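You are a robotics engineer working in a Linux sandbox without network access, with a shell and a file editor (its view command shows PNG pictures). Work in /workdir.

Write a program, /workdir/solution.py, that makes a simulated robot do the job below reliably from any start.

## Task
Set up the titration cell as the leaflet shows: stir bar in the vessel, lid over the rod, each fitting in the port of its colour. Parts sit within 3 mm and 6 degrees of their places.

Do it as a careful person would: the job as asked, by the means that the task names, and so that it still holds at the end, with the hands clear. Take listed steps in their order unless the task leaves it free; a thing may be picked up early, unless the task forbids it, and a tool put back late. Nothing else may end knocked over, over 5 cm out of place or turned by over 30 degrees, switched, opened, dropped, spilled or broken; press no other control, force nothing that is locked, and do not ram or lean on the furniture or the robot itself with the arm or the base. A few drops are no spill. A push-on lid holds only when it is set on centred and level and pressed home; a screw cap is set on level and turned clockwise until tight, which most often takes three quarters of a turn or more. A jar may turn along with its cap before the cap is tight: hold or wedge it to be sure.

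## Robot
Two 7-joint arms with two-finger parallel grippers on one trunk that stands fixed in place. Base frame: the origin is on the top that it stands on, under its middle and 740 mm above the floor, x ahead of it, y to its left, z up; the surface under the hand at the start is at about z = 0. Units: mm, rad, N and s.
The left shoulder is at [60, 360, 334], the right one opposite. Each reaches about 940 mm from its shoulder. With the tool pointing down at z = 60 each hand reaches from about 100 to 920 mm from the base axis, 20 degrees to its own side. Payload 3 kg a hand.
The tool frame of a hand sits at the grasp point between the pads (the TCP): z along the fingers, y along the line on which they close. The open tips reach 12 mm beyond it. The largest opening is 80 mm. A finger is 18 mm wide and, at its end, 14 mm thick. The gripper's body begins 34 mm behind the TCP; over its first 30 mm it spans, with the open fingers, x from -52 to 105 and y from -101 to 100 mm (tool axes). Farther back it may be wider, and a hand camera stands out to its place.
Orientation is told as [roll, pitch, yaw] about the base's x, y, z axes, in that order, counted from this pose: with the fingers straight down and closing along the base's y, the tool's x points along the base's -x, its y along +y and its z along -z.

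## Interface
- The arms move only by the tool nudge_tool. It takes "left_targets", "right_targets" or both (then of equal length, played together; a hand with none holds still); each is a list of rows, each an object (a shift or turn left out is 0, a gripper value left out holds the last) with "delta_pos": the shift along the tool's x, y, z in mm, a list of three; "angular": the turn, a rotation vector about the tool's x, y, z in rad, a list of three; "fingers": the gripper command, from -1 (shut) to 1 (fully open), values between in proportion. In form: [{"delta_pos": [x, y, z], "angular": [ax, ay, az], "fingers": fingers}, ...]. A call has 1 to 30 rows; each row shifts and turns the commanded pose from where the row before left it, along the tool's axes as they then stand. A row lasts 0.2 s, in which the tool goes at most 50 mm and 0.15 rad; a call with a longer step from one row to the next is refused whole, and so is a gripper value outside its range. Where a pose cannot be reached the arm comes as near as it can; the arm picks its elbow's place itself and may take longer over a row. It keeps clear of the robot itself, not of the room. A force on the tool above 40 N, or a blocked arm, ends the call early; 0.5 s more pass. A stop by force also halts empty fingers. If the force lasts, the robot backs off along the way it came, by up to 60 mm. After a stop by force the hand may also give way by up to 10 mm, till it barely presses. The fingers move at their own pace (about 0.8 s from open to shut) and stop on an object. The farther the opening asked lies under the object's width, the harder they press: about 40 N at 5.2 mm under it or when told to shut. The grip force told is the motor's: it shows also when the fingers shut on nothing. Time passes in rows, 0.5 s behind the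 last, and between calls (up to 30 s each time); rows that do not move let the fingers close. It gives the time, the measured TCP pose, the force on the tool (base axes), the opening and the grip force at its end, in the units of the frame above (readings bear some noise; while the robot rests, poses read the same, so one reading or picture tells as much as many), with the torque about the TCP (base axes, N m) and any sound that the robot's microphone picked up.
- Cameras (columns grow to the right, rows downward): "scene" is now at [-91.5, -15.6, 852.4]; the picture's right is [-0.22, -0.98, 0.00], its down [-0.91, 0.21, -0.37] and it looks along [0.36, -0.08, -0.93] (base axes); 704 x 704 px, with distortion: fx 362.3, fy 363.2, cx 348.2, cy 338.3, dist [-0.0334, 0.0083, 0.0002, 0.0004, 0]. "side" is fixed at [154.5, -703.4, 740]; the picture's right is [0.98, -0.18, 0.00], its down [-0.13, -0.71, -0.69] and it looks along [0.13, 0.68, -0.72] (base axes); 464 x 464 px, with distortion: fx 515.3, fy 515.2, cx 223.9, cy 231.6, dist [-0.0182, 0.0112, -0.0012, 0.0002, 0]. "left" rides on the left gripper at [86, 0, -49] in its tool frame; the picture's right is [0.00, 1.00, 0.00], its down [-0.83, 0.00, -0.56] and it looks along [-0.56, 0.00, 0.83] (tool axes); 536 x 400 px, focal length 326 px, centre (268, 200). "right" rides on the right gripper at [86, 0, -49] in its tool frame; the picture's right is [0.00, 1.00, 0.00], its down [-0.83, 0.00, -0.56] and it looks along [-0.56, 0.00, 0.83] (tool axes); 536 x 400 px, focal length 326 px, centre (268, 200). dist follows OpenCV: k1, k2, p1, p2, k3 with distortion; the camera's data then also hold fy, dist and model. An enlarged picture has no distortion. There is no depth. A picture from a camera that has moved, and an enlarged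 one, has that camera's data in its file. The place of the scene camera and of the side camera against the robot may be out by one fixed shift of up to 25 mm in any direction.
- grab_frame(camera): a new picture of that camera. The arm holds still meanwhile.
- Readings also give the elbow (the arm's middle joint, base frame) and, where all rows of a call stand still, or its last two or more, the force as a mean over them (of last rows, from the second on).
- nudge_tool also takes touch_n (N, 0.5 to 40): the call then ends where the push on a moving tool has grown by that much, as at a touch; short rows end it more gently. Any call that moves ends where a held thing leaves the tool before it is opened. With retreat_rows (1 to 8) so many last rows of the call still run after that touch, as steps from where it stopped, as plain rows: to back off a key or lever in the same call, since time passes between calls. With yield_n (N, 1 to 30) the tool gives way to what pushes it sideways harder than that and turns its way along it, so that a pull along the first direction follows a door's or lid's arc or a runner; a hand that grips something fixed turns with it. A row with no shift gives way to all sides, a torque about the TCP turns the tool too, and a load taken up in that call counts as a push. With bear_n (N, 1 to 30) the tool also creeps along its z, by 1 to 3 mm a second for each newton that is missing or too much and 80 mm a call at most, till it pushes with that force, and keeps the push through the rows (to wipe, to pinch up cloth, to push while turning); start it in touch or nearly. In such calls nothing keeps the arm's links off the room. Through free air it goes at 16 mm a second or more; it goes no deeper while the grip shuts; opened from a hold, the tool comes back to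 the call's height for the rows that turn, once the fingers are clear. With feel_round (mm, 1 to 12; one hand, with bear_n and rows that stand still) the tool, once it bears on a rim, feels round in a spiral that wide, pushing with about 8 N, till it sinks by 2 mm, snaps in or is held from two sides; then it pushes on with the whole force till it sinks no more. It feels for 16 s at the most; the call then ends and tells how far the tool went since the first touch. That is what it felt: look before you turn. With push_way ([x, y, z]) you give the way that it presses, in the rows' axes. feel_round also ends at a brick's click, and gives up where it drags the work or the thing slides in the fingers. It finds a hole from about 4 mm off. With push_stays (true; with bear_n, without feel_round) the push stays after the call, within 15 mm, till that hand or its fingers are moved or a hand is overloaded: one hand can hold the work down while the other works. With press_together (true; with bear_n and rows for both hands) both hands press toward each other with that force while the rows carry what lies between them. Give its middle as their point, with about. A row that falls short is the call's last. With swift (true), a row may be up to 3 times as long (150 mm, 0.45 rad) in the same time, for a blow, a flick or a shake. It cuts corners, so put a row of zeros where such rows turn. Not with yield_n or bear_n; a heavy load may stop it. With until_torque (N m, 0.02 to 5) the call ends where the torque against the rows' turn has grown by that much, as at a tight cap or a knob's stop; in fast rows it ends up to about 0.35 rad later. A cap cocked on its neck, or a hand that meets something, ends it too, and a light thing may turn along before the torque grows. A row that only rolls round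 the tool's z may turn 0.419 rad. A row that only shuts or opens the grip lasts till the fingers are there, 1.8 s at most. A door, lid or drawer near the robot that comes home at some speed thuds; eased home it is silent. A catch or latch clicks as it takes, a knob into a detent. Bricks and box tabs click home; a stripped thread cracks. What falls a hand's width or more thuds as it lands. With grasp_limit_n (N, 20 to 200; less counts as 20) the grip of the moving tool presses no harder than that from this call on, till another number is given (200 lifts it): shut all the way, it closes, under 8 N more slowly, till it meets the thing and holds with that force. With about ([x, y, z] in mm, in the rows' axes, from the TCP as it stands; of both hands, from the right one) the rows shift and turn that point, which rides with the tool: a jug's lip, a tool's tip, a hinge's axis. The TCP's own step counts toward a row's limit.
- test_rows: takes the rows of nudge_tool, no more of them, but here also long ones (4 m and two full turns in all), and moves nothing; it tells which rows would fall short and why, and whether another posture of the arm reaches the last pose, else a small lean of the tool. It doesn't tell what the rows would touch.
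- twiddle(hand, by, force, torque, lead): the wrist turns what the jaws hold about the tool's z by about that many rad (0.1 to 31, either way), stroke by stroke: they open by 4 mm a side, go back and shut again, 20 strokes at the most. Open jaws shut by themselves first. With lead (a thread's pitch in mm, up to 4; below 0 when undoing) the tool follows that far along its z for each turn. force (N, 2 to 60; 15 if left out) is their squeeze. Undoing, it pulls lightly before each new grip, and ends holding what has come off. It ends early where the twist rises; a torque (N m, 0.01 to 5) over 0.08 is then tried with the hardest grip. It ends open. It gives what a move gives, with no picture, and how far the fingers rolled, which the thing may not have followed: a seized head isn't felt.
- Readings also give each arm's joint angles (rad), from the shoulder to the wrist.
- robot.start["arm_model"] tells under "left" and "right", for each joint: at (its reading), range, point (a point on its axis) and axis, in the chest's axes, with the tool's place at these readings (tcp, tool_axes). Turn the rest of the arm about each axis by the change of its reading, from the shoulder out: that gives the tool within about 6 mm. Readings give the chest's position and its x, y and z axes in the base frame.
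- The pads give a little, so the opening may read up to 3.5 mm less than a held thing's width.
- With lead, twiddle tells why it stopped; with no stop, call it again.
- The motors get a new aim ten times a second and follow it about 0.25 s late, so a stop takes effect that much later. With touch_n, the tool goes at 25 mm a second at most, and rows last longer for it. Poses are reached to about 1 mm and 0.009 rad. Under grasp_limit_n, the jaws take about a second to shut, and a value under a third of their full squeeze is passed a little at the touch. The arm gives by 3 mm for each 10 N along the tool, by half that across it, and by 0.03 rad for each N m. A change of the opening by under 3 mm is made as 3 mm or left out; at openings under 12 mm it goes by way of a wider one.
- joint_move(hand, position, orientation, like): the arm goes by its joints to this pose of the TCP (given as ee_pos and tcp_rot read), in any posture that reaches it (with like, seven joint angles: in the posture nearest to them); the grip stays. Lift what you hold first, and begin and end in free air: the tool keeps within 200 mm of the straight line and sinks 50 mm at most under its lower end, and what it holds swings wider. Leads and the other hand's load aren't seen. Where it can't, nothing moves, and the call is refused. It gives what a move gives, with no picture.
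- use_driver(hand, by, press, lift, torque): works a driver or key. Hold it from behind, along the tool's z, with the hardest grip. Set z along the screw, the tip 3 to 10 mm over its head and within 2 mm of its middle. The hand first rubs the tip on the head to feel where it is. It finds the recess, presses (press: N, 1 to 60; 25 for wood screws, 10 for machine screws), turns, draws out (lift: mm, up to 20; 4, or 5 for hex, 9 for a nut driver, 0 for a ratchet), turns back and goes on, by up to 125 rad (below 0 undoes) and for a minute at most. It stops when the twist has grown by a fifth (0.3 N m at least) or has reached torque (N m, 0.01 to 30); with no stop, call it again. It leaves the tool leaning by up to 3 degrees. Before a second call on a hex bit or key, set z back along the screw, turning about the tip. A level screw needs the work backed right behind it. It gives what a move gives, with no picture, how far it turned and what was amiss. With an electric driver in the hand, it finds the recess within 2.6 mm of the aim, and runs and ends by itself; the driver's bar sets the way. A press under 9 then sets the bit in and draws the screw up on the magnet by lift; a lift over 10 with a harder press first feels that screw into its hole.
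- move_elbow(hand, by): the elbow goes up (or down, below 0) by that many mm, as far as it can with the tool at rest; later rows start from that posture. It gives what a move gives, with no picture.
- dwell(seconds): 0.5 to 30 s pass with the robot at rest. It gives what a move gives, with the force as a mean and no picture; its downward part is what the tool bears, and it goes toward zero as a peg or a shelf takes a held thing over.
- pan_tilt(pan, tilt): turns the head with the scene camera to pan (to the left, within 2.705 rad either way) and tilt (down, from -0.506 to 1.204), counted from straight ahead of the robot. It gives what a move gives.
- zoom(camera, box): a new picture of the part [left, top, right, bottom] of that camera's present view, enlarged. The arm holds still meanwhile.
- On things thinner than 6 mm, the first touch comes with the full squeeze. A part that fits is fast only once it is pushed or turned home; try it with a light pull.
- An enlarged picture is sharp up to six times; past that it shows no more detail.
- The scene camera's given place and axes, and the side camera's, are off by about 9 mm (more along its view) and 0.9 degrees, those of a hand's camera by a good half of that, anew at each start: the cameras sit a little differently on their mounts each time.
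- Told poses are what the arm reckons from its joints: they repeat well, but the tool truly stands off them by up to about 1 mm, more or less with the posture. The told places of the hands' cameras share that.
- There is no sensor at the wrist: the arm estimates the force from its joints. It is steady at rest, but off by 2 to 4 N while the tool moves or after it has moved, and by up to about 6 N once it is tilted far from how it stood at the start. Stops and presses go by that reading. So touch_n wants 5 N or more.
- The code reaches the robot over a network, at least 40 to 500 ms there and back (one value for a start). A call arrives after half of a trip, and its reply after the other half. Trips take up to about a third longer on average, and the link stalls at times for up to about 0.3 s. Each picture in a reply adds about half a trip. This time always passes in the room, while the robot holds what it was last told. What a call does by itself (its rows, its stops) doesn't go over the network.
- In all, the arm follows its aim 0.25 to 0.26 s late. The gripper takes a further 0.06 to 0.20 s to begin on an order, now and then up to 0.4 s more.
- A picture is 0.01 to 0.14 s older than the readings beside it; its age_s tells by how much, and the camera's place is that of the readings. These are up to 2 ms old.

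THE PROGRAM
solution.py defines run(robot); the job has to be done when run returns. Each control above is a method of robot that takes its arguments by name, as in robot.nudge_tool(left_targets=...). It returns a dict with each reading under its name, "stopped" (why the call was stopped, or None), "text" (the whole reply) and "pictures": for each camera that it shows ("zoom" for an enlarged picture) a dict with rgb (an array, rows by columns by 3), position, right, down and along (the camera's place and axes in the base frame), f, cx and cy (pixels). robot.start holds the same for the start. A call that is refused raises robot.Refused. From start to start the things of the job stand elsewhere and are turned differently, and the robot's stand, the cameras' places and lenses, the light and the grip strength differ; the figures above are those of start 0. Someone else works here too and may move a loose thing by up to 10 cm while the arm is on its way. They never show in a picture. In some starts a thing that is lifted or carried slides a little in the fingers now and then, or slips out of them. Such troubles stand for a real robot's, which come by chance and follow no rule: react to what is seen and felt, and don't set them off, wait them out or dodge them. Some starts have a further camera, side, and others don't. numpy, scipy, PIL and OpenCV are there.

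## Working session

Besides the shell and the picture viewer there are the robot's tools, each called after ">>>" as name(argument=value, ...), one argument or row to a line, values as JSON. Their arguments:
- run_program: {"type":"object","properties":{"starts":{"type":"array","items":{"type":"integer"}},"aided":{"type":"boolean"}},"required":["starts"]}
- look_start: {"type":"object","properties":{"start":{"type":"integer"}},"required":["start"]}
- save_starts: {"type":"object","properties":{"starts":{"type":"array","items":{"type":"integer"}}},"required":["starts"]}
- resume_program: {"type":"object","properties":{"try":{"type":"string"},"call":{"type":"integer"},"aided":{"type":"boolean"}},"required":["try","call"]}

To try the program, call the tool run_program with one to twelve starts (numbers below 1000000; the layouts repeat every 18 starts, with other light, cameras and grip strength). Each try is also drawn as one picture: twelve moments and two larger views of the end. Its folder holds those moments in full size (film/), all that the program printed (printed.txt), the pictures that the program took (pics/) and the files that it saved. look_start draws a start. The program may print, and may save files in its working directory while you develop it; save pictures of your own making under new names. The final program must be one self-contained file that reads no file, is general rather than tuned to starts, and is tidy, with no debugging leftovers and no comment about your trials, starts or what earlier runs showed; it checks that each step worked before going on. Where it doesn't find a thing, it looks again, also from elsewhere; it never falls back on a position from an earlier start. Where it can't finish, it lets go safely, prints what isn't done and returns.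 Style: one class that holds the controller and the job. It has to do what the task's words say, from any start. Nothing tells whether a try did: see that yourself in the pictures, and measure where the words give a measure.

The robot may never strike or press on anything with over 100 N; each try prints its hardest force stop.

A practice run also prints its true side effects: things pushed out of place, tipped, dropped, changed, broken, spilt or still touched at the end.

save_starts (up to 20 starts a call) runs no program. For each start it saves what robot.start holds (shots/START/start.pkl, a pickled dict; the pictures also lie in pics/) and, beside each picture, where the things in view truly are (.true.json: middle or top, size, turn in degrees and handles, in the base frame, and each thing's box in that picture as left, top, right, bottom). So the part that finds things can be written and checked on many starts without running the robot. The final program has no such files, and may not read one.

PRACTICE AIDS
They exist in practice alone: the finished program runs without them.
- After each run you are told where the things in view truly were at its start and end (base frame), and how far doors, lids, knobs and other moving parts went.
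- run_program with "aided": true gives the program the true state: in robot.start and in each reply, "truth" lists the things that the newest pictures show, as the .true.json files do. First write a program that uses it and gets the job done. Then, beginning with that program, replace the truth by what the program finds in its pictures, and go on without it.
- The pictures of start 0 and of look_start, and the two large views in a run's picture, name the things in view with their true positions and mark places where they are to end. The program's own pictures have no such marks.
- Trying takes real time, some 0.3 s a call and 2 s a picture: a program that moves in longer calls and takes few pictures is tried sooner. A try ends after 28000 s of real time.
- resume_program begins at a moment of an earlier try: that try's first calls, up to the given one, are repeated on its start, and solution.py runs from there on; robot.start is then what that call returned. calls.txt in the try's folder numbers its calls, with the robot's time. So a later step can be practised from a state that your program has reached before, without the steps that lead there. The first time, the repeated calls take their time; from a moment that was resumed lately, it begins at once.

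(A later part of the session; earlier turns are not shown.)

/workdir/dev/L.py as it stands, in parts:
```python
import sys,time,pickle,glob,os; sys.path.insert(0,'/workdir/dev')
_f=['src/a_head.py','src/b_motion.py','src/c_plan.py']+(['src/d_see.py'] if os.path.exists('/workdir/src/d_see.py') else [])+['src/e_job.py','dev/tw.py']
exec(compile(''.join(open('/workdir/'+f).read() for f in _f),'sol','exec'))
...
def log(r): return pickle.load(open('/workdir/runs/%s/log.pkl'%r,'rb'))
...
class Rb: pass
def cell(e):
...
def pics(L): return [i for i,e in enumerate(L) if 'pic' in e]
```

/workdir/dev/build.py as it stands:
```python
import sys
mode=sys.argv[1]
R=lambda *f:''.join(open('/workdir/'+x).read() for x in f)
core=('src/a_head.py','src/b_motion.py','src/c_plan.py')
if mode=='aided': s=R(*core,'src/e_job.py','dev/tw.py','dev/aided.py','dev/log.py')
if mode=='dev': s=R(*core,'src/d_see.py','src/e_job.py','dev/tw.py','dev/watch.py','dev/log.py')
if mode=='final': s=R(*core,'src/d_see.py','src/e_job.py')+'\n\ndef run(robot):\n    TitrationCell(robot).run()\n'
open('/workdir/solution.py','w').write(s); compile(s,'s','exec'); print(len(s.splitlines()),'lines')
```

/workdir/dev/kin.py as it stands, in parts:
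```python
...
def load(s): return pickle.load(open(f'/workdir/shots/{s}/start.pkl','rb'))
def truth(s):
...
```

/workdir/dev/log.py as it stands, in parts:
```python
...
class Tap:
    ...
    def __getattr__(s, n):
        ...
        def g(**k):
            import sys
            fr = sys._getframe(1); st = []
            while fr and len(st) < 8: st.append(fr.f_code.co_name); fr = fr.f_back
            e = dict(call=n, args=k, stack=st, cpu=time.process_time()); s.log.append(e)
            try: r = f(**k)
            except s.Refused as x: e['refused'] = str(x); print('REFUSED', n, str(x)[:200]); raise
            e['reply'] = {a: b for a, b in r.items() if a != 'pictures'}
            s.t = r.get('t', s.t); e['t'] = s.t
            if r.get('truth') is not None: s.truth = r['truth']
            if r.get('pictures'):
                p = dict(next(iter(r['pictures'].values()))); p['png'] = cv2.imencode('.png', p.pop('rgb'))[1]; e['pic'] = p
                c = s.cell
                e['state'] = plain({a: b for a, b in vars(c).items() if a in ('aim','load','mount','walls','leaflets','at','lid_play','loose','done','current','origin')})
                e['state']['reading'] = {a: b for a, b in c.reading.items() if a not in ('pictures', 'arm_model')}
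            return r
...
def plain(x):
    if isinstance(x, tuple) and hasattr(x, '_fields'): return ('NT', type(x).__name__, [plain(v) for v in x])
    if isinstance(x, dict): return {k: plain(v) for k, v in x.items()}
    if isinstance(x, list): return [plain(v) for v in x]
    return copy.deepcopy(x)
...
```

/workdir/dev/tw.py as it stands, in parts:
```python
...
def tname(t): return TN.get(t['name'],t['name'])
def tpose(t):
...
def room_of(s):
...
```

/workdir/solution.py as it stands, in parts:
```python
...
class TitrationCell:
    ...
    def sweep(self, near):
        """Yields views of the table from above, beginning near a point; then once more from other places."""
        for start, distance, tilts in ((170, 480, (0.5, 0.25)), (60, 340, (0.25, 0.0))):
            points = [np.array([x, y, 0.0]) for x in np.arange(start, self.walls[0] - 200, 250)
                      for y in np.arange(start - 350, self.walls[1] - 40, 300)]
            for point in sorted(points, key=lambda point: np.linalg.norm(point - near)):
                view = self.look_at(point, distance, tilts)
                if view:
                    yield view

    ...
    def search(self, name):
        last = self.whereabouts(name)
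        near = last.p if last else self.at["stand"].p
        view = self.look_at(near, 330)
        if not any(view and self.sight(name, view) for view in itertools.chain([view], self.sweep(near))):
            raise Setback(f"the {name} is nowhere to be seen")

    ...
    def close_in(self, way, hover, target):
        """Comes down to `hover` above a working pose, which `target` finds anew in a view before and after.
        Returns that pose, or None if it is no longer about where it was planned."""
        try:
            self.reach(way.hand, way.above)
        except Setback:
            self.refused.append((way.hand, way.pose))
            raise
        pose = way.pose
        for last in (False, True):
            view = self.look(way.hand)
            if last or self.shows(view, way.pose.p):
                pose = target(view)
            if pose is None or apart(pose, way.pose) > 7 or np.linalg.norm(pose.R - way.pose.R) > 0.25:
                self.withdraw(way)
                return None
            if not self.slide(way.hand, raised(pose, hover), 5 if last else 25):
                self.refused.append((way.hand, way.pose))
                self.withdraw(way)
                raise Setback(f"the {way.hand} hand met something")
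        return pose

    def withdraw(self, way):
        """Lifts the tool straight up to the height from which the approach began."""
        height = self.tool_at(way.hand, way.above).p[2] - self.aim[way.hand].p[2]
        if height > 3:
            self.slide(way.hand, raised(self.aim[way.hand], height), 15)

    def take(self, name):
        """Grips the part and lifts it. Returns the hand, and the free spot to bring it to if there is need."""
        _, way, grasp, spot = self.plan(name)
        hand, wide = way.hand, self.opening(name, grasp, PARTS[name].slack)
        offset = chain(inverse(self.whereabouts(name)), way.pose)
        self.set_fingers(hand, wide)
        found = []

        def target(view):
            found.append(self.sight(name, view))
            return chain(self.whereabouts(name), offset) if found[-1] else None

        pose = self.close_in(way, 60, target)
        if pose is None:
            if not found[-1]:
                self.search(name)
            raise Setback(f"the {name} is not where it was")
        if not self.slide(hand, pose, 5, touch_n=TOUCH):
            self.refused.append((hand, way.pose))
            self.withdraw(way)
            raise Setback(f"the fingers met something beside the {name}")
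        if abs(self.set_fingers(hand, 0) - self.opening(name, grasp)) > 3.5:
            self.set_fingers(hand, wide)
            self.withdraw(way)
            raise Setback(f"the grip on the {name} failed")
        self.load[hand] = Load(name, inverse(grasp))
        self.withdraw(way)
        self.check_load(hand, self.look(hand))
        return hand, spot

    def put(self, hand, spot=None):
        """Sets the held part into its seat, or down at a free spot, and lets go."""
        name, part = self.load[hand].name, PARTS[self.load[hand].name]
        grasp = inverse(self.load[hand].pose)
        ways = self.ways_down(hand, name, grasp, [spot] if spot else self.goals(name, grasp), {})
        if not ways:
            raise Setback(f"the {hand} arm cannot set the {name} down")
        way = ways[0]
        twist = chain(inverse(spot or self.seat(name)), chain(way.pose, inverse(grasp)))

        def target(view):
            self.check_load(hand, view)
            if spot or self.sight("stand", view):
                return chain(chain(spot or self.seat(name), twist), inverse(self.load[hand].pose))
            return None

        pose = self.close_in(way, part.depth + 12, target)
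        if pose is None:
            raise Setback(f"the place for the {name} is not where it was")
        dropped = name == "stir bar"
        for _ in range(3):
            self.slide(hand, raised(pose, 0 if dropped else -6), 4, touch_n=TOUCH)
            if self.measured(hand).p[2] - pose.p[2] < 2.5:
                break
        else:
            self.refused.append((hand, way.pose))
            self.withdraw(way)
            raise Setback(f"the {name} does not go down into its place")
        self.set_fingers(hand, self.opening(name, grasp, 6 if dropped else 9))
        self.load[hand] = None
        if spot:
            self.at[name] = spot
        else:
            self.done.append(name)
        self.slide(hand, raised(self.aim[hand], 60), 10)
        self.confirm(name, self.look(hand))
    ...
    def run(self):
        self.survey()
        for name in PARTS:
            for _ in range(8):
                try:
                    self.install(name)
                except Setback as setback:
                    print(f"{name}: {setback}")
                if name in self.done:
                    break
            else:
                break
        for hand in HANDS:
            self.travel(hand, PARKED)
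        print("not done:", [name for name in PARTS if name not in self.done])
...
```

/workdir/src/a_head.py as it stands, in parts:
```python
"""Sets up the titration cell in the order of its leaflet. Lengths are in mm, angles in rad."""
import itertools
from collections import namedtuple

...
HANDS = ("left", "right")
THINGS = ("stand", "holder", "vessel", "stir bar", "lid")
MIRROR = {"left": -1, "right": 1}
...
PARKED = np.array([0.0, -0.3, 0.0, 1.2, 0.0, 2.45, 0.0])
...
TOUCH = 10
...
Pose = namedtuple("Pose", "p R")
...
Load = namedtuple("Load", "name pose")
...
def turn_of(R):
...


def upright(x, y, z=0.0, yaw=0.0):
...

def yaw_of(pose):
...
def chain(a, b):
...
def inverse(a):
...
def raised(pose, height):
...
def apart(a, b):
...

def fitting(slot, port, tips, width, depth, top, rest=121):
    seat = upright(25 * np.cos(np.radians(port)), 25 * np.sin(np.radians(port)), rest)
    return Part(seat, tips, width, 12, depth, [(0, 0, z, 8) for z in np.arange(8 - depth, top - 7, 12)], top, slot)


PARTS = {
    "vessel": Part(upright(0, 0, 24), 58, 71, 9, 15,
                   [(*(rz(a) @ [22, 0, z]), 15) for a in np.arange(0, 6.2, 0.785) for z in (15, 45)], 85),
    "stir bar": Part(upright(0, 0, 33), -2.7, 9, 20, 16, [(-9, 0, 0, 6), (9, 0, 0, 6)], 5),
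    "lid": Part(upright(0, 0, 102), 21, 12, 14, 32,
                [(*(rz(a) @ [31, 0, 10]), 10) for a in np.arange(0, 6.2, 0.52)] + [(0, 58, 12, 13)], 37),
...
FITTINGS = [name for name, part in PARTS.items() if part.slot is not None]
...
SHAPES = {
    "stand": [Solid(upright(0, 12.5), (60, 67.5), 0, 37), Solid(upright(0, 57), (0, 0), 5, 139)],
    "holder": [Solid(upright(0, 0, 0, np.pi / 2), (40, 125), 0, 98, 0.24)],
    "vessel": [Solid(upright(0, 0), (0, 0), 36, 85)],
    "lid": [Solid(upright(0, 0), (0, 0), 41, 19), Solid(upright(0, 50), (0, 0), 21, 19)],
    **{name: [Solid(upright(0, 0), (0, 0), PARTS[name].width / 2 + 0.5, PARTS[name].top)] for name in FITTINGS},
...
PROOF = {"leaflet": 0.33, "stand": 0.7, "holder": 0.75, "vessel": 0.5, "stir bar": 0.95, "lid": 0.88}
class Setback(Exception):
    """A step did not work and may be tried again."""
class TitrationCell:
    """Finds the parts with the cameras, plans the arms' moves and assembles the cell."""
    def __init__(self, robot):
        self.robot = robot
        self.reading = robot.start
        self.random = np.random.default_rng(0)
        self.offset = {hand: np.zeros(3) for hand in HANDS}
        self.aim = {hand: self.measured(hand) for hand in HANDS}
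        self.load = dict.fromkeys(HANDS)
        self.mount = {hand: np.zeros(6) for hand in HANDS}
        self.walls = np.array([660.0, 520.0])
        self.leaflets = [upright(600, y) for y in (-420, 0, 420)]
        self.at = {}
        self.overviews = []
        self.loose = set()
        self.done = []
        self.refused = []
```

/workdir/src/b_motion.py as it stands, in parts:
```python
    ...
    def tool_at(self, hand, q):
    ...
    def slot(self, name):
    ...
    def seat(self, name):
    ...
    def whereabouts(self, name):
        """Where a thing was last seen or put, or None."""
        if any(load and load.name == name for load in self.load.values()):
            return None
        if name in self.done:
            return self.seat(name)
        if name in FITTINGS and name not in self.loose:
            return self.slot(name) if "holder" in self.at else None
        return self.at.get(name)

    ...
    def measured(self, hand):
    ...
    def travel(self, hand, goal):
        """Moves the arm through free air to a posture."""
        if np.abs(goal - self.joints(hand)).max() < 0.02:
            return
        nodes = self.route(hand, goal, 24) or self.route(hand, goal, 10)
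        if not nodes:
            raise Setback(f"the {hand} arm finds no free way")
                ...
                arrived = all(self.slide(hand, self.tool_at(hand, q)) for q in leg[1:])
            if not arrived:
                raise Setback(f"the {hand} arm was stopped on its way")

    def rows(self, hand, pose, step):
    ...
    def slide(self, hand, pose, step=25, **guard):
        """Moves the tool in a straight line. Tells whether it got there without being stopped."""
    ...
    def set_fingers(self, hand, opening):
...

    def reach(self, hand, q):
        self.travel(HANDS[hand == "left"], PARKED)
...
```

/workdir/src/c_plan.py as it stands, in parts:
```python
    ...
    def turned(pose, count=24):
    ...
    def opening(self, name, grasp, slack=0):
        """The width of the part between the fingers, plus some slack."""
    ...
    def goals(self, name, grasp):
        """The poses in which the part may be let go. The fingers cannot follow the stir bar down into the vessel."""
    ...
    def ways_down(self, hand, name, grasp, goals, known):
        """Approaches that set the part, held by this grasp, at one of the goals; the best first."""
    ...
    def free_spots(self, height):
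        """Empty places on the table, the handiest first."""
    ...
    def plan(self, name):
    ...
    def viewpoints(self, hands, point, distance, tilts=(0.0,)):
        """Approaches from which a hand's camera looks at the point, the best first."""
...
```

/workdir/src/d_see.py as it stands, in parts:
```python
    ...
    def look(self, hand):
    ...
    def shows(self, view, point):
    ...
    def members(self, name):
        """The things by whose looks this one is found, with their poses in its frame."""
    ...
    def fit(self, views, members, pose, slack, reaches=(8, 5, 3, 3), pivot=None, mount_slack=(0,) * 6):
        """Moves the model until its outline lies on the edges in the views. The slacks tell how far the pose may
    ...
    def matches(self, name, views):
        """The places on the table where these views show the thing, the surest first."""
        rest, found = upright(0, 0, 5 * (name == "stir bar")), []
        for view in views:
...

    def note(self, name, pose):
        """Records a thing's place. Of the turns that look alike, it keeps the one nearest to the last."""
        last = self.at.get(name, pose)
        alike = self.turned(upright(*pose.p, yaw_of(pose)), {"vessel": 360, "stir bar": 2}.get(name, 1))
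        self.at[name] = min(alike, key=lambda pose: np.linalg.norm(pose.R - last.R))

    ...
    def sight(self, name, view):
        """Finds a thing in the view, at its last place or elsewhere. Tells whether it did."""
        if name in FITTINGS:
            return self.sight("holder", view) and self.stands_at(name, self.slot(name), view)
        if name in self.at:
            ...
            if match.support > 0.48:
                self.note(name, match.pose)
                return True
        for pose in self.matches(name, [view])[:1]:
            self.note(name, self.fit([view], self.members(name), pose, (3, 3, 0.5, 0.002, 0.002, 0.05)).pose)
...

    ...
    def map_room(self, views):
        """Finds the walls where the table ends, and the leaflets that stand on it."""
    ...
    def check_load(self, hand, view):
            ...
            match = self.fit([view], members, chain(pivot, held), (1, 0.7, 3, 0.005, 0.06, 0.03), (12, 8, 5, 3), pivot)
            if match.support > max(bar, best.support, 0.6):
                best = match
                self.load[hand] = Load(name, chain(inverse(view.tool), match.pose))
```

```bash
cd /workdir && cp src/e_job.py dev/e_job_old.py && cat > src/e_job.py <<'EOF'

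    # ---------------------------------------------------------------- finding things

    def look_at(self, point, distance, tilts=(0.0, 0.25)):
        """A view of the point by an empty hand, or None if none gets there."""
        for way in self.viewpoints([hand for hand in HANDS if not self.load[hand]], point, distance, tilts)[:3]:
            with contextlib.suppress(Setback):
                self.reach(way.hand, way.q)
                return self.look(way.hand)
        return None

    def sweep(self, near):
        """Yields views of the table from above, beginning near a point; then once more from other places."""
        for start, distance, tilts in ((170, 480, (0.5, 0.25)), (60, 340, (0.25, 0.0))):
            points = [np.array([x, y, 0.0]) for x in np.arange(start, self.walls[0] - 200, 250)
                      for y in np.arange(start - 350, self.walls[1] - 40, 300)]
            for point in sorted(points, key=lambda point: np.linalg.norm(point - near)):
                view = self.look_at(point, distance, tilts)
                if view:
                    yield view

    def search(self, name):
        """Looks for a thing where it was last, then all over the table."""
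        last = self.whereabouts(name)
        near = last.p if last else np.array([250.0, 100, 0])
        views = itertools.chain([self.look_at(near, 330)], self.sweep(near))
        if not any(view and self.sight(name, view) for view in views):
            raise Setback(f"the {name} is nowhere to be seen")

    def take_stock(self, names):
        for name in names:
            for pose in self.matches(name, self.overviews)[:1]:
                self.note(name, pose)

    def survey(self):
        """Maps the room, finds the things of the job and calibrates the hands' cameras on one of them."""
        self.park()
        room = [self.look(hand) for hand in HANDS]
        self.map_room(room)
        self.overviews = list(itertools.islice(self.sweep(np.array([200.0, 0, 0])), 8))
        self.take_stock(THINGS)
        for name in THINGS:
            if name not in self.at:
                self.search(name)
        anchor = next((name for name in ("stand", "holder", "lid") * 2 if self.calibrate(name)), None)
        if not anchor:
            raise Setback("the cameras cannot be calibrated")
        self.map_room(room)
        self.take_stock(name for name in THINGS if name != anchor)

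    def all_round(self, hand, name):
        """Up to five postures from which the camera sees the thing, as unlike each other as can be."""
        centre = raised(self.at[name], SHAPES[name][0].top - 12).p
        near, far = self.viewpoints([hand], centre, 220), self.viewpoints([hand], centre, 300, (0.3,))
        ways = []
        for pool in (near, far, near, far, near):
            if pool:
                best = np.argmax([min((np.linalg.norm(way.pose.R - other.pose.R) for other in ways), default=0)
                                  - 0.15 * way.cost for way in pool])
                ways.append(pool.pop(best))
        return sorted((way.q for way in ways), key=lambda q: q[6])

    def calibrate(self, name):
        """Finds how the cameras sit on their mounts and how the arms differ, from views all round a thing."""
        postures = {hand: self.all_round(hand, name) for hand in HANDS}
        if min(map(len, postures.values())) < 4:
            return False
        places = []
        for hand in HANDS:
            views, mount = [], self.mount[hand]
            for q in postures[hand]:
                with contextlib.suppress(Setback):
                    self.reach(hand, q)
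                    views.append(self.look(hand))
            if len(views) < 3:
                return False
            support, pose = self.fit(views, self.members(name), self.at[name], (10, 10, 0.3, 0.001, 0.001, 0.1),
                                     (24, 16, 10, 6, 3, 2), mount_slack=(6, 6, 8, 0.01, 0.01, 0.01))
            if support < 0.85:
                self.mount[hand] = mount
                self.search(name)
                return False
            self.note(name, pose)
            places.append(self.at[name])
        if apart(*places) < 6:
            self.at[name] = places[0]
            self.offset["right"] = places[0].p - places[1].p
            self.aim["right"] = Pose(self.aim["right"].p + self.offset["right"], self.aim["right"].R)
        return True

    # ---------------------------------------------------------------- handling

    def close_in(self, way, hover, target):
        """Comes down to `hover` above a working pose, which `target` finds anew in a view before and after.
        Returns that pose, or None if it is no longer about where it was planned."""
        try:
            self.reach(way.hand, way.above)
        except Setback:
            self.refused.append((way.hand, way.pose))
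            raise
        pose = way.pose
        for last in (False, True):
            view = self.look(way.hand)
            if last or self.shows(view, way.pose.p):
                pose = target(view)
            if pose is None or apart(pose, way.pose) > 7 or np.linalg.norm(pose.R - way.pose.R) > 0.25:
                self.withdraw(way)
                return None
            if not self.slide(way.hand, raised(pose, hover), 5 if last else 25):
                self.give_up(way, f"the {way.hand} hand cannot come down")
            self.check_grip(way.hand)
        return pose

    def withdraw(self, way):
        """Lifts the tool straight up to the height from which the approach began."""
        height = self.tool_at(way.hand, way.above).p[2] - self.aim[way.hand].p[2]
        if height > 3:
            self.slide(way.hand, raised(self.aim[way.hand], height), 15)
        self.check_grip(way.hand)

    def give_up(self, way, reason):
        self.refused.append((way.hand, way.pose))
        self.withdraw(way)
        raise Setback(reason)

    def take(self, name):
        """Grips the part and lifts it. Returns the hand, and the free spot to bring it to if there is need."""
        _, way, grasp, spot = self.plan(name)
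        hand, wide = way.hand, self.opening(name, grasp, PARTS[name].slack)
        relative = chain(inverse(self.whereabouts(name)), way.pose)
        self.set_fingers(hand, wide)
        seen = []

        def target(view):
            seen.append(self.sight(name, view))
            return chain(self.whereabouts(name), relative) if seen[-1] else None

        pose = self.close_in(way, 60, target)
        if pose is None:
            if not seen[-1]:
                self.refused.append((hand, way.pose))
                self.search(name)
            raise Setback(f"the {name} is not where it was")
        if not self.slide(hand, pose, 5, touch_n=TOUCH):
            self.give_up(way, f"the fingers cannot come down beside the {name}")
        if abs(self.set_fingers(hand, 0) - self.opening(name, grasp)) > 3.5:
            self.set_fingers(hand, wide)
            self.withdraw(way)
            raise Setback(f"the grip on the {name} failed")
        self.load[hand] = Load(name, inverse(grasp))
        self.withdraw(way)
        self.check_load(hand, self.look(hand))
        return hand, spot

    def put(self, hand, goals, base=None):
        """Sets the held part down at the handiest of the goals and lets go. Goals on a `base` follow that thing
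        if it is seen to stand a little differently. Returns the part's pose and a view from just above it."""
        name, part = self.load[hand].name, PARTS[self.load[hand].name]
        grasp = inverse(self.load[hand].pose)
        ways = self.ways_down(hand, name, grasp, goals, {})
        if not ways:
            raise Setback(f"the {hand} arm cannot set the {name} down")
        way, seen = ways[0], []
        relative = chain(inverse(self.at.get(base, upright(0, 0))), chain(way.pose, inverse(grasp)))

        def goal():
            return chain(self.at.get(base, upright(0, 0)), relative)

        def target(view):
            self.check_load(hand, view)
            seen.append(base is None or self.sight(base, view) or base in self.vouched)
            return chain(goal(), inverse(self.load[hand].pose)) if seen[-1] else None

        pose = self.close_in(way, part.depth + 12, target)
        self.vouched.clear()
        if pose is None:
            if not seen[-1]:
                self.search(base)
                self.vouched.add(base)
            raise Setback(f"the place for the {name} is not where it was")
        dropped = name == "stir bar" and base
        for _ in range(3):
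            self.slide(hand, raised(pose, 0 if dropped else -6), 4, touch_n=TOUCH)
            if self.measured(hand).p[2] - pose.p[2] < 5:
                break
        else:
            self.give_up(way, f"the {name} does not go down into its place")
        self.set_fingers(hand, self.opening(name, grasp, 6 if dropped else 9))
        self.load[hand] = None
        self.loose.discard(name)
        self.at[name] = goal()
        self.slide(hand, raised(self.aim[hand], 60), 10)
        view = self.look(hand)
        self.withdraw(way)
        return view

    def set_aside(self, hand):
        """Puts the held part back into the holder or on the table, so that it can be taken afresh."""
        name = self.load[hand].name
        if name in FITTINGS:
            self.put(hand, self.turned(self.slot(name)), "holder")
        else:
            spots = self.free_spots(resting(name).p[2])[:3]
            self.put(hand, [pose for spot in spots for pose in self.turned(spot, 12)])

    def misfit(self, name, view):
        """How far a part that was let go is seen from its seat, in units of what is allowed, or None if unseen."""
        slack = (1, 1, 4, 0.02, 0.02, 0) if name in FITTINGS else (3, 3, 3, 0.03, 0.03, 0.05 * (name == "lid"))
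        support, pose = self.fit([view], {name: upright(0, 0)}, self.seat(name), slack, (12, 8, 5, 3, 3))
        if support < 0.45:
            return None
        error = chain(inverse(self.seat(name)), pose)
        self.at[name] = pose
        return max(np.linalg.norm(error.p * [1, 1, 0.7]) / 3, np.linalg.norm(turn_of(error.R)) / np.radians(6))

    def confirm(self, name, view):
        """Checks a part in its seat, if need be from elsewhere, and takes it off the list if it is seen to be amiss."""
        if name == "stir bar":
            return
        if name != "lid" and view:
            self.sight("stand", view)
        misfit = view and self.misfit(name, view)
        if misfit is None or misfit > 1:
            view = self.look_at(raised(self.seat(name), PARTS[name].top / 2).p, 190)
            misfit = view and self.misfit(name, view)
        if misfit is None or misfit > 1:
            self.done.remove(name)
            if misfit is None:
                self.search(name)
            elif name in FITTINGS:
                self.loose.add(name)
            raise Setback(f"the {name} does not sit in its place")

    def install(self, name, afresh):
        """One attempt to bring a part to its seat."""
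        hand = next((hand for hand in HANDS if self.load[hand]), None)
        if hand and (afresh or self.load[hand].name != name):
            self.refused.clear()
            self.set_aside(hand)
            hand = None
        while not hand:
            hand, spot = self.take(name)
            if spot:
                self.put(hand, [spot])
                return
        view = self.put(hand, self.goals(name, inverse(self.load[hand].pose)), "stand")
        self.done.append(name)
        self.refused.clear()
        self.confirm(name, view)

    def park(self):
        for hand in HANDS:
            self.travel(hand, PARKED)

    def run(self):
        try:
            self.survey()
            for name in PARTS:
                for attempt in range(10):
                    try:
                        self.install(name, attempt % 3 == 0)
                    except Setback as setback:
                        print(f"{name}: {setback}")
                    if name in self.done:
                        break
                else:
                    break
        except Setback as setback:
            print(setback)
        for hand in HANDS:
            for _ in range(3):
                with contextlib.suppress(Setback):
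                    if self.load[hand]:
                        self.set_aside(hand)
        with contextlib.suppress(Setback):
            self.park()
        missing = [name for name in PARTS if name not in self.done]
        print("Not in place: " + ", ".join(missing) if missing else "The cell is set up.")
EOF
python3 - <<'EOF'
def sub(f,a,b,n=1):
    s=open(f).read(); assert s.count(a)>=1,(f,a); open(f,'w').write(s.replace(a,b) if n==0 else s.replace(a,b,n))
A='src/a_head.py';B='src/b_motion.py';D='src/d_see.py'
sub(A,"import itertools\n","import contextlib\nimport itertools\n")
sub(A,"""def fitting(slot""","""def resting(name):
    return upright(0, 0, 5 * (name == "stir bar"))


def fitting(slot""")
sub(A,"        self.loose = set()\n","        self.loose = set()\n        self.vouched = set()\n")
sub(D,'''rest, found = upright(0, 0, 5 * (name == "stir bar")), []''','''rest, found = resting(name), []''')
sub(D,'''        if name in FITTINGS:
            return self.sight("holder", view)''','''        if name in FITTINGS and name not in self.loose:
            return self.sight("holder", view)''')
sub(D,'''    def note(self, name, pose):
        """Records a thing's place. Of the turns that look alike, it keeps the one nearest to the last."""
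        last = self.at.get(name, pose)
        alike = self.turned(upright(*pose.p, yaw_of(pose)), {"vessel": 360, "stir bar": 2}.get(name, 1))
''','''    def note(self, name, pose, height=None):
        """Records a thing's place. Of the turns that look alike, it keeps the one nearest to the last."""
        last = self.at.get(name, pose)
        count = 360 if name == "vessel" or name in FITTINGS else 1 + (name == "stir bar")
        alike = self.turned(upright(*pose.p[:2], height or resting(name).p[2], yaw_of(pose)), count)
''')
sub(D,'''                self.note(name, match.pose)
                return True
        for pose in self.matches(name, [view])[:1]:''','''                self.note(name, match.pose, self.at[name].p[2])
                return True
        for pose in self.matches(name, [view])[:1] if name in PROOF else []:''')
sub(D,'''            if match.support > max(bar, best.support, 0.6):
                best = match
                self.load[hand] = Load(name, chain(inverse(view.tool), match.pose))
''','''            if match.support > max(bar, best.support, 0.6):
                best = match
        balls = np.array(PARTS[name].balls)[:, :3]
        if np.linalg.norm(balls @ (best.pose.R - pose.R).T + best.pose.p - pose.p, axis=1).max() > 3.5:
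            self.load[hand] = Load(name, chain(inverse(view.tool), best.pose))
''')
sub(B,'''            if not arrived:
                raise Setback(f"the {hand} arm was stopped on its way")
''','''            self.check_grip(hand)
            if not arrived:
                raise Setback(f"the {hand} arm was stopped on its way")
''')
sub(B,'''    def reach(self, hand, q):''','''    def check_grip(self, hand):
        if self.load[hand] and self.reading[hand + "_opening"] < 3:
            name, self.load[hand] = self.load[hand].name, None
            raise Setback(f"the {name} slipped out of the fingers")

    def reach(self, hand, q):''')
sub('dev/log.py',"'lid_play','loose'","'offset','vouched','refused','loose'")
EOF
cat > dev/watch.py <<'EOF'

class DEV(TitrationCell):
    def tr(s, name):
        T = [t for t in (s.robot.truth or []) if tname(t) == name]
        return T[0] if T else None
    def calibrate(s, name):
        r = super().calibrate(name); print('calib', name, r, s.offset['right'][:2]); return r
    def check_load(s, hand, view):
        old = s.load[hand]; super().check_load(hand, view)
        if s.load[hand] is not old:
            d = chain(s.load[hand].pose, inverse(old.pose)); print('slid', old.name, d.p.round(1), np.degrees(turn_of(d.R)).round(), 't', s.robot.t)
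    def misfit(s, name, view):
        r = super().misfit(name, view)
        if r is None or r > .8: print('misfit', name, r and round(r, 2), 't', s.robot.t)
        return r
    def search(s, name):
        print('search', name, 't', s.robot.t); return super().search(name)
EOF
cat > dev/u6.py <<'EOF'
from L import *
import kin
for s in range(18):
    r=Rb(); r.start=dict(kin.load(s)); T={**kin.truth(s+18),**kin.truth(s)}; c=TitrationCell(r)
    c.walls,c.leaflets=room_of(s)
    for t in T.values():
        if tname(t) in THINGS: c.at[tname(t)]=tpose(t)
    for h in HANDS: c.reading[h+'_joint angles']=PARKED
    o=[]
    for n in ('stand','holder','lid'):
        if n not in c.at: continue
        for h in HANDS:
            Q=c.all_round(h,n); y=np.array([np.exp(1j*yaw_of(c.tool_at(h,q))) for q in Q])
            o.append('%s %s %d %.2f'%(n,h[0],len(Q),1-abs(y.mean()) if len(Q) else 0))
    print(s,' | '.join(o))
EOF
cd dev; OMP_NUM_THREADS=1 python3 u6.py
```

```text
0 stand l 5 0.80 | stand r 5 0.80 | holder l 5 0.80 | holder r 2 0.13 | lid l 3 0.09 | lid r 3 0.09
1 stand l 5 0.80 | stand r 5 0.80 | lid l 5 0.72 | lid r 0 0.00
2 stand l 5 0.80 | stand r 5 0.95 | holder l 5 0.80 | holder r 5 0.72 | lid l 3 0.20 | lid r 3 0.50
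3 stand l 5 0.80 | stand r 5 0.80 | holder l 5 0.80 | holder r 5 0.80 | lid l 0 0.00 | lid r 0 0.00
4 stand l 5 0.80 | stand r 5 0.80 | holder l 2 0.29 | holder r 5 0.95 | lid l 5 0.80 | lid r 0 0.00
5 stand l 5 0.80 | stand r 5 0.80 | holder l 5 0.60 | holder r 4 0.75 | lid l 3 0.53 | lid r 3 0.33
6 stand l 5 0.80 | stand r 5 0.80 | holder l 5 0.80 | holder r 5 0.80 | lid l 4 0.65 | lid r 0 0.00
7 stand l 5 0.80 | stand r 5 0.80 | holder l 5 0.80 | holder r 5 0.80 | lid l 5 0.72 | lid r 5 0.80
8 stand l 5 0.80 | stand r 5 0.80 | lid l 5 0.80 | lid r 5 0.80
9 stand l 5 0.80 | stand r 5 0.85 | holder l 5 0.60 | holder r 5 0.80 | lid l 3 0.36 | lid r 0 0.00
10 stand l 5 0.72 | stand r 5 0.80 | holder l 5 0.80 | holder r 5 0.80 | lid l 0 0.00 | lid r 3 0.09
11 stand l 5 0.80 | stand r 5 0.80 | holder l 5 0.80 | holder r 5 0.80 | lid l 5 0.80 | lid r 5 0.80
12 stand l 5 0.80 | stand r 5 0.80 | lid l 5 0.80 | lid r 5 0.80
13 stand l 5 0.85 | stand r 5 0.80 | holder l 5 0.60 | holder r 2 0.29 | lid l 5 0.80 | lid r 5 0.80
14 stand l 0 0.00 | stand r 3 0.20 | holder l 5 0.80 | holder r 5 0.80 | lid l 5 0.80 | lid r 5 0.80
15 stand l 5 0.80 | stand r 5 0.80 | lid l 0 0.00 | lid r 0 0.00
16 stand l 5 0.80 | stand r 5 0.80 | holder l 5 0.80 | holder r 5 0.80 | lid l 3 0.09 | lid r 3 0.53
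17 stand l 5 0.80 | stand r 5 0.80 | lid l 5 0.80 | lid r 5 0.80
```

```bash
cd /workdir && python3 dev/build.py dev && python3 -m pyflakes solution.py 2>/dev/null | head
```

```text
1305 lines
```

>>> run_program(
  starts=[37,38,42,50],
  aided=true,
)

```text
start 37: the program crashed; ended at 579 s after 310 calls; force stops 0; side effects: none; picture: runs/018_start37/film.png
truly, at the start (base frame, mm): cell stand middle [402.0, 312.0, 70.0], turned -121.0 degrees; titration vessel middle [202.0, 300.0, 43.0], turned 165.0 degrees; long stir bar middle [508.0, 554.0, 5.0], turned 59.0 degrees; cell lid middle [281.0, 499.0, 19.0], turned 119.0 degrees; electrode sleeve middle [198.0, 148.0, 98.0], turned -104.0 degrees; glass electrode middle [159.0, -8.0, 79.0], turned -104.0 degrees; dosing tip middle [178.0, 70.0, 81.0], turned -104.0 degrees; temperature probe middle [168.0, 31.0, 83.0], turned -104.0 degrees; drying tube middle [149.0, -46.0, 117.0], turned -104.0 degrees; port stopper middle [188.0, 109.0, 107.0], turned -104.0 degrees; leaflet middle [613.0, 223.0, 133.0], turned -88.0 degrees
truly, at the end (base frame, mm): cell stand middle [402.0, 312.0, 70.0], turned -121.0 degrees; titration vessel middle [391.0, 318.0, 67.0], turned 29.0 degrees; long stir bar middle [392.0, 319.0, 33.0], turned 60.0 degrees; cell lid middle [404.0, 309.0, 121.0], turned -120.0 degrees; electrode sleeve middle [412.0, 304.0, 121.0], turned -61.0 degrees; glass electrode middle [413.0, 303.0, 115.0], turned -76.0 degrees; dosing tip middle [410.0, 333.0, 105.0], turned -168.0 degrees; temperature probe middle [386.0, 292.0, 107.0], turned -15.0 degrees; drying tube middle [381.0, 339.0, 140.0], turned 28.0 degrees; port stopper middle [367.0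, 314.0, 131.0], turned -36.0 degrees
calib stand True [-0.78  1.74]
vessel: the fingers cannot come down beside the vessel
vessel: the fingers cannot come down beside the vessel
vessel: the fingers cannot come down beside the vessel
lid: the grip on the lid failed
lid: the lid is not where it was
REFUSED joint_move it found no way there; nothing moved
The cell is set up.
Traceback (most recent call last):
  File "solution.py", line 1304, in run
    pickle.dump(tap.log, open('log.pkl', 'wb'))
    ~~~~~~~~~~~^^^^^^^^^^^^^^^^^^^^^^^^^^^^^^^^
_pickle.PicklingError: Can't pickle <class '<run_path>.Pose'>: import of module '<run_path>' failed

start 38: the program ran to its end; ended at 449 s after 249 calls; force stops 0; side effects: none; picture: runs/018_start38/film.png
truly, at the start (base frame, mm): cell stand middle [336.0, 75.0, 70.0], turned -73.0 degrees; titration vessel middle [371.0, -79.0, 43.0], turned 58.0 degrees; long stir bar middle [394.0, 236.0, 5.0], turned 91.0 degrees; cell lid middle [172.0, 237.0, 19.0], turned 21.0 degrees; electrode sleeve middle [246.0, -74.0, 98.0], turned -110.0 degrees; glass electrode middle [191.0, -224.0, 79.0], turned -110.0 degrees; dosing tip middle [218.0, -149.0, 81.0], turned -110.0 degrees; temperature probe middle [205.0, -186.0, 83.0], turned -110.0 degrees; drying tube middle [178.0, -262.0, 117.0], turned -110.0 degrees; port stopper middle [232.0, -111.0, 107.0], turned -110.0 degrees; leaflet middle [599.0, -128.0, 133.0], turned -91.0 degrees; fitting holder middle [212.0, -168.0, 49.0], turned -110.0 degrees; keeper disc middle [418.0, -525.0, 12.0], turned -90.0 degrees
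truly, at the end (base frame, mm): cell stand middle [336.0, 75.0, 70.0], turned -73.0 degrees; titration vessel middle [324.0, 70.0, 67.0], turned 90.0 degrees; long stir bar middle [321.0, 69.0, 33.0], turned 107.0 degrees; cell lid middle [339.0, 75.0, 121.0], turned -71.0 degrees; electrode sleeve middle [348.0, 78.0, 121.0], turned 164.0 degrees; glass electrode middle [349.0, 79.0, 114.0], turned 4.0 degrees; dosing tip middle [325.0, 95.0, 105.0], turned -172.0 degrees; temperature probe middle [340.0, 50.0, 107.0], turned 33.0 degrees; drying tube middle [301.0, 78.0, 140.0], turned -85.0 degrees; port stopper middle [310.0, 50.0, 131.0], turned -146.0 degrees
calib stand True [-0.79  2.37]
The cell is set up.
t 448.8 calls 249 pics 74 cpu 97

start 42: the program ran to its end; ended at 210 s after 76 calls; force stops 0; side effects: none; picture: runs/018_start42/film.png
truly, at the start (base frame, mm): cell stand middle [315.0, 126.0, 70.0], turned -126.0 degrees; titration vessel middle [459.0, 354.0, 43.0], turned 89.0 degrees; long stir bar middle [162.0, 136.0, 5.0], turned 172.0 degrees; cell lid middle [265.0, 440.0, 19.0], turned -164.0 degrees; electrode sleeve middle [256.0, -7.0, 98.0], turned -88.0 degrees; glass electrode middle [261.0, -167.0, 79.0], turned -88.0 degrees; dosing tip middle [259.0, -87.0, 81.0], turned -88.0 degrees; temperature probe middle [260.0, -127.0, 83.0], turned -88.0 degrees; drying tube middle [263.0, -207.0, 117.0], turned -88.0 degrees; port stopper middle [257.0, -47.0, 107.0], turned -88.0 degrees; leaflet middle [582.0, -35.0, 133.0], turned -95.0 degrees
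truly, at the end (base frame, mm): cell stand middle [315.0, 126.0, 70.0], turned -126.0 degrees; titration vessel middle [305.0, 133.0, 67.0], turned -174.0 degrees; long stir bar middle [162.0, 136.0, 5.0], turned 172.0 degrees; cell lid middle [265.0, 440.0, 19.0], turned -164.0 degrees; electrode sleeve middle [256.0, -7.0, 98.0], turned -88.0 degrees; glass electrode middle [261.0, -167.0, 79.0], turned -88.0 degrees; dosing tip middle [259.0, -87.0, 81.0], turned -88.0 degrees; temperature probe middle [260.0, -127.0, 83.0], turned -88.0 degrees; drying tube middle [263.0, -207.0, 117.0], turned -88.0 degrees; port stopper middle [257.0, -47.0, 107.0], turned -88.0 degrees
calib stand True [-1.2   1.59]
stir bar: no arm can take the stir bar
stir bar: no arm can take the stir bar
stir bar: no arm can take the stir bar
stir bar: no arm can take the stir bar
stir bar: no arm can take the stir bar
stir bar: no arm can take the stir bar
stir bar: no arm can take the stir bar
stir bar: no arm can take the stir bar
stir bar: no arm can take the stir bar
stir bar: no arm can take the stir bar
Not in place: stir bar, lid, sleeve, stopper, temperature probe, dosing tip, drying tube, electrode
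t 210.0 calls 76 pics 26 cpu 80

start 50: the program ran to its end; ended at 518 s after 274 calls; force stops 0; side effects: none; picture: runs/018_start50/film.png
truly, at the start (base frame, mm): cell stand middle [174.0, 198.0, 70.0], turned -130.0 degrees; titration vessel middle [317.0, 423.0, 43.0], turned -172.0 degrees; long stir bar middle [469.0, 370.0, 5.0], turned 71.0 degrees; cell lid middle [352.0, 293.0, 19.0], turned -95.0 degrees; electrode sleeve middle [275.0, 16.0, 98.0], turned -75.0 degrees; glass electrode middle [316.0, -139.0, 79.0], turned -75.0 degrees; dosing tip middle [296.0, -61.0, 81.0], turned -75.0 degrees; temperature probe middle [306.0, -100.0, 83.0], turned -75.0 degrees; drying tube middle [327.0, -177.0, 117.0], turned -75.0 degrees; port stopper middle [286.0, -23.0, 107.0], turned -75.0 degrees; leaflet middle [622.0, 150.0, 133.0], turned -90.0 degrees; fitting holder middle [301.0, -81.0, 49.0], turned -75.0 degrees
truly, at the end (base frame, mm): cell stand middle [174.0, 198.0, 70.0], turned -130.0 degrees; titration vessel middle [164.0, 206.0, 67.0], turned -122.0 degrees; long stir bar middle [157.0, 211.0, 33.0], turned 77.0 degrees; cell lid middle [175.0, 196.0, 121.0], turned -130.0 degrees; electrode sleeve middle [182.0, 189.0, 121.0], turned -21.0 degrees; glass electrode middle [182.0, 190.0, 114.0], turned -143.0 degrees; dosing tip middle [184.0, 219.0, 105.0], turned 16.0 degrees; temperature probe middle [154.0, 182.0, 107.0], turned -81.0 degrees; drying tube middle [157.0, 230.0, 140.0], turned -9.0 degrees; port stopper middle [138.0, 207.0, 131.0], turned 174.0 degrees
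calib stand False [0. 0.]
calib holder True [ 2.14 -0.24]
slid temperature probe [0.6 0.8 7.7] [ 0. -1. -0.] t 375.8
The cell is set up.
t 517.9 calls 274 pics 80 cpu 128
```

```bash
cd /workdir && sed -i 's/    if isinstance(x, list): return \[plain(v) for v in x\]/    if isinstance(x, (list, tuple)): return [plain(v) for v in x]/' dev/log.py && cd dev && export OMP_NUM_THREADS=1 && head -c 600 ../runs/018_start37/calls.txt; grep -n -i -E "stop|reach" ../runs/018_start37/calls.txt | head -20 | cut -c1-250; python3 -c "
from S import *
L=log('018_start42'); e=L[pics(L)[-1]]; c=cell(e); print(c.at, c.leaflets, c.walls)
"; python3 p1.py '[6]'
```

```text
1 2.4 s joint_move
2 4.2 s joint_move
3 6.9 s joint_move
4 7.2 s grab_frame
5 7.6 s grab_frame
6 12.0 s joint_move
7 14.7 s joint_move
8 15.0 s grab_frame
9 18.0 s joint_move
10 18.2 s grab_frame
11 22.7 s joint_move
12 24.8 s joint_move
13 25.1 s grab_frame
14 28.2 s joint_move
15 28.5 s grab_frame
16 31.7 s joint_move
17 33.9 s joint_move
18 34.2 s grab_frame
19 37.3 s joint_move
20 37.6 s grab_frame
21 40.4 s joint_move
22 40.7 s grab_frame
23 43.1 s joint_move
24 43.4 s grab_frame
25 77.8 s joint_move
26 79.6 s joint_move
27 79.9 s grab_frame
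28 83.1 s joint_move
29 84.6 s joint_move
30 84{'stand': Pose(p=array([304.74, 133.15,   0.  ]), R=array([[-0.58,  0.81,  0.  ],
       [-0.81, -0.58,  0.  ],
       [ 0.  ,  0.  ,  1.  ]])), 'holder': Pose(p=array([ 259.9 , -106.43,    0.  ]), R=array([[ 0.04,  1.  ,  0.  ],
       [-1.  ,  0.04,  0.  ],
       [ 0.  ,  0.  ,  1.  ]])), 'vessel': Pose(p=array([304.74, 133.15,  24.  ]), R=array([[-0.16, -0.99, -0.  ],
       [ 0.99, -0.16, -0.  ],
       [ 0.  ,  0.  ,  1.  ]])), 'stir bar': Pose(p=array([157.31, 134.92,   5.  ]), R=array([[-0.99, -0.15,  0.  ],
       [ 0.15, -0.99,  0.  ],
       [ 0.  ,  0.  ,  1.  ]])), 'lid': Pose(p=array([261.04, 454.25,   0.  ]), R=array([[-0.96,  0.27,  0.  ],
       [-0.27, -0.96,  0.  ],
       [ 0.  ,  0.  ,  1.  ]]))} [Pose(p=array([585.64, -35.06,   0.  ]), R=array([[ 1.  ,  0.09,  0.  ],
       [-0.09,  1.  ,  0.  ],
       [ 0.  ,  0.  ,  1.  ]])), Pose(p=array([ 622.08, -589.01,    0.  ]), R=array([[ 1.,  0.,  0.],
       [-0.,  1.,  0.],
       [ 0.,  0.,  1.]])), Pose(p=array([197.5, -22.3,   0. ]), R=array([[-1.  ,  0.04,  0.  ],
       [-0.04, -1.  ,  0.  ],
       [ 0.  ,  0.  ,  1.  ]]))] [726. 636.]
start 6 [730. 650.] stand [304.89 133.35]
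  park 1 1
  vessel    l tilt 0.00 take 0.3 put 1.2 legs 1 2  1.7s
  stir bar  r tilt 0.00 take 0.1 put 3.1 legs 1 2  1.1s
  lid       l tilt 0.25 take 2.9 put 0.6 legs 4 2  7.9s
  sleeve    l tilt 0.00 take 0.6 put 1.0 legs 1 1  1.9s
  stopper   r tilt 0.00 take 0.4 put 0.1 legs 1 1  2.5s
  temperatu l tilt 0.00 take 0.3 put 1.3 legs 1 2  2.1s
  dosing ti l tilt 0.00 take 0.2 put 1.1 legs 1 2  2.9s
  drying tu l tilt 0.00 take 0.1 put 5.2 legs 1 2  1.2s
  electrode l tilt 0.00 take 0.2 put 3.1 legs 1 1  1.0s
```

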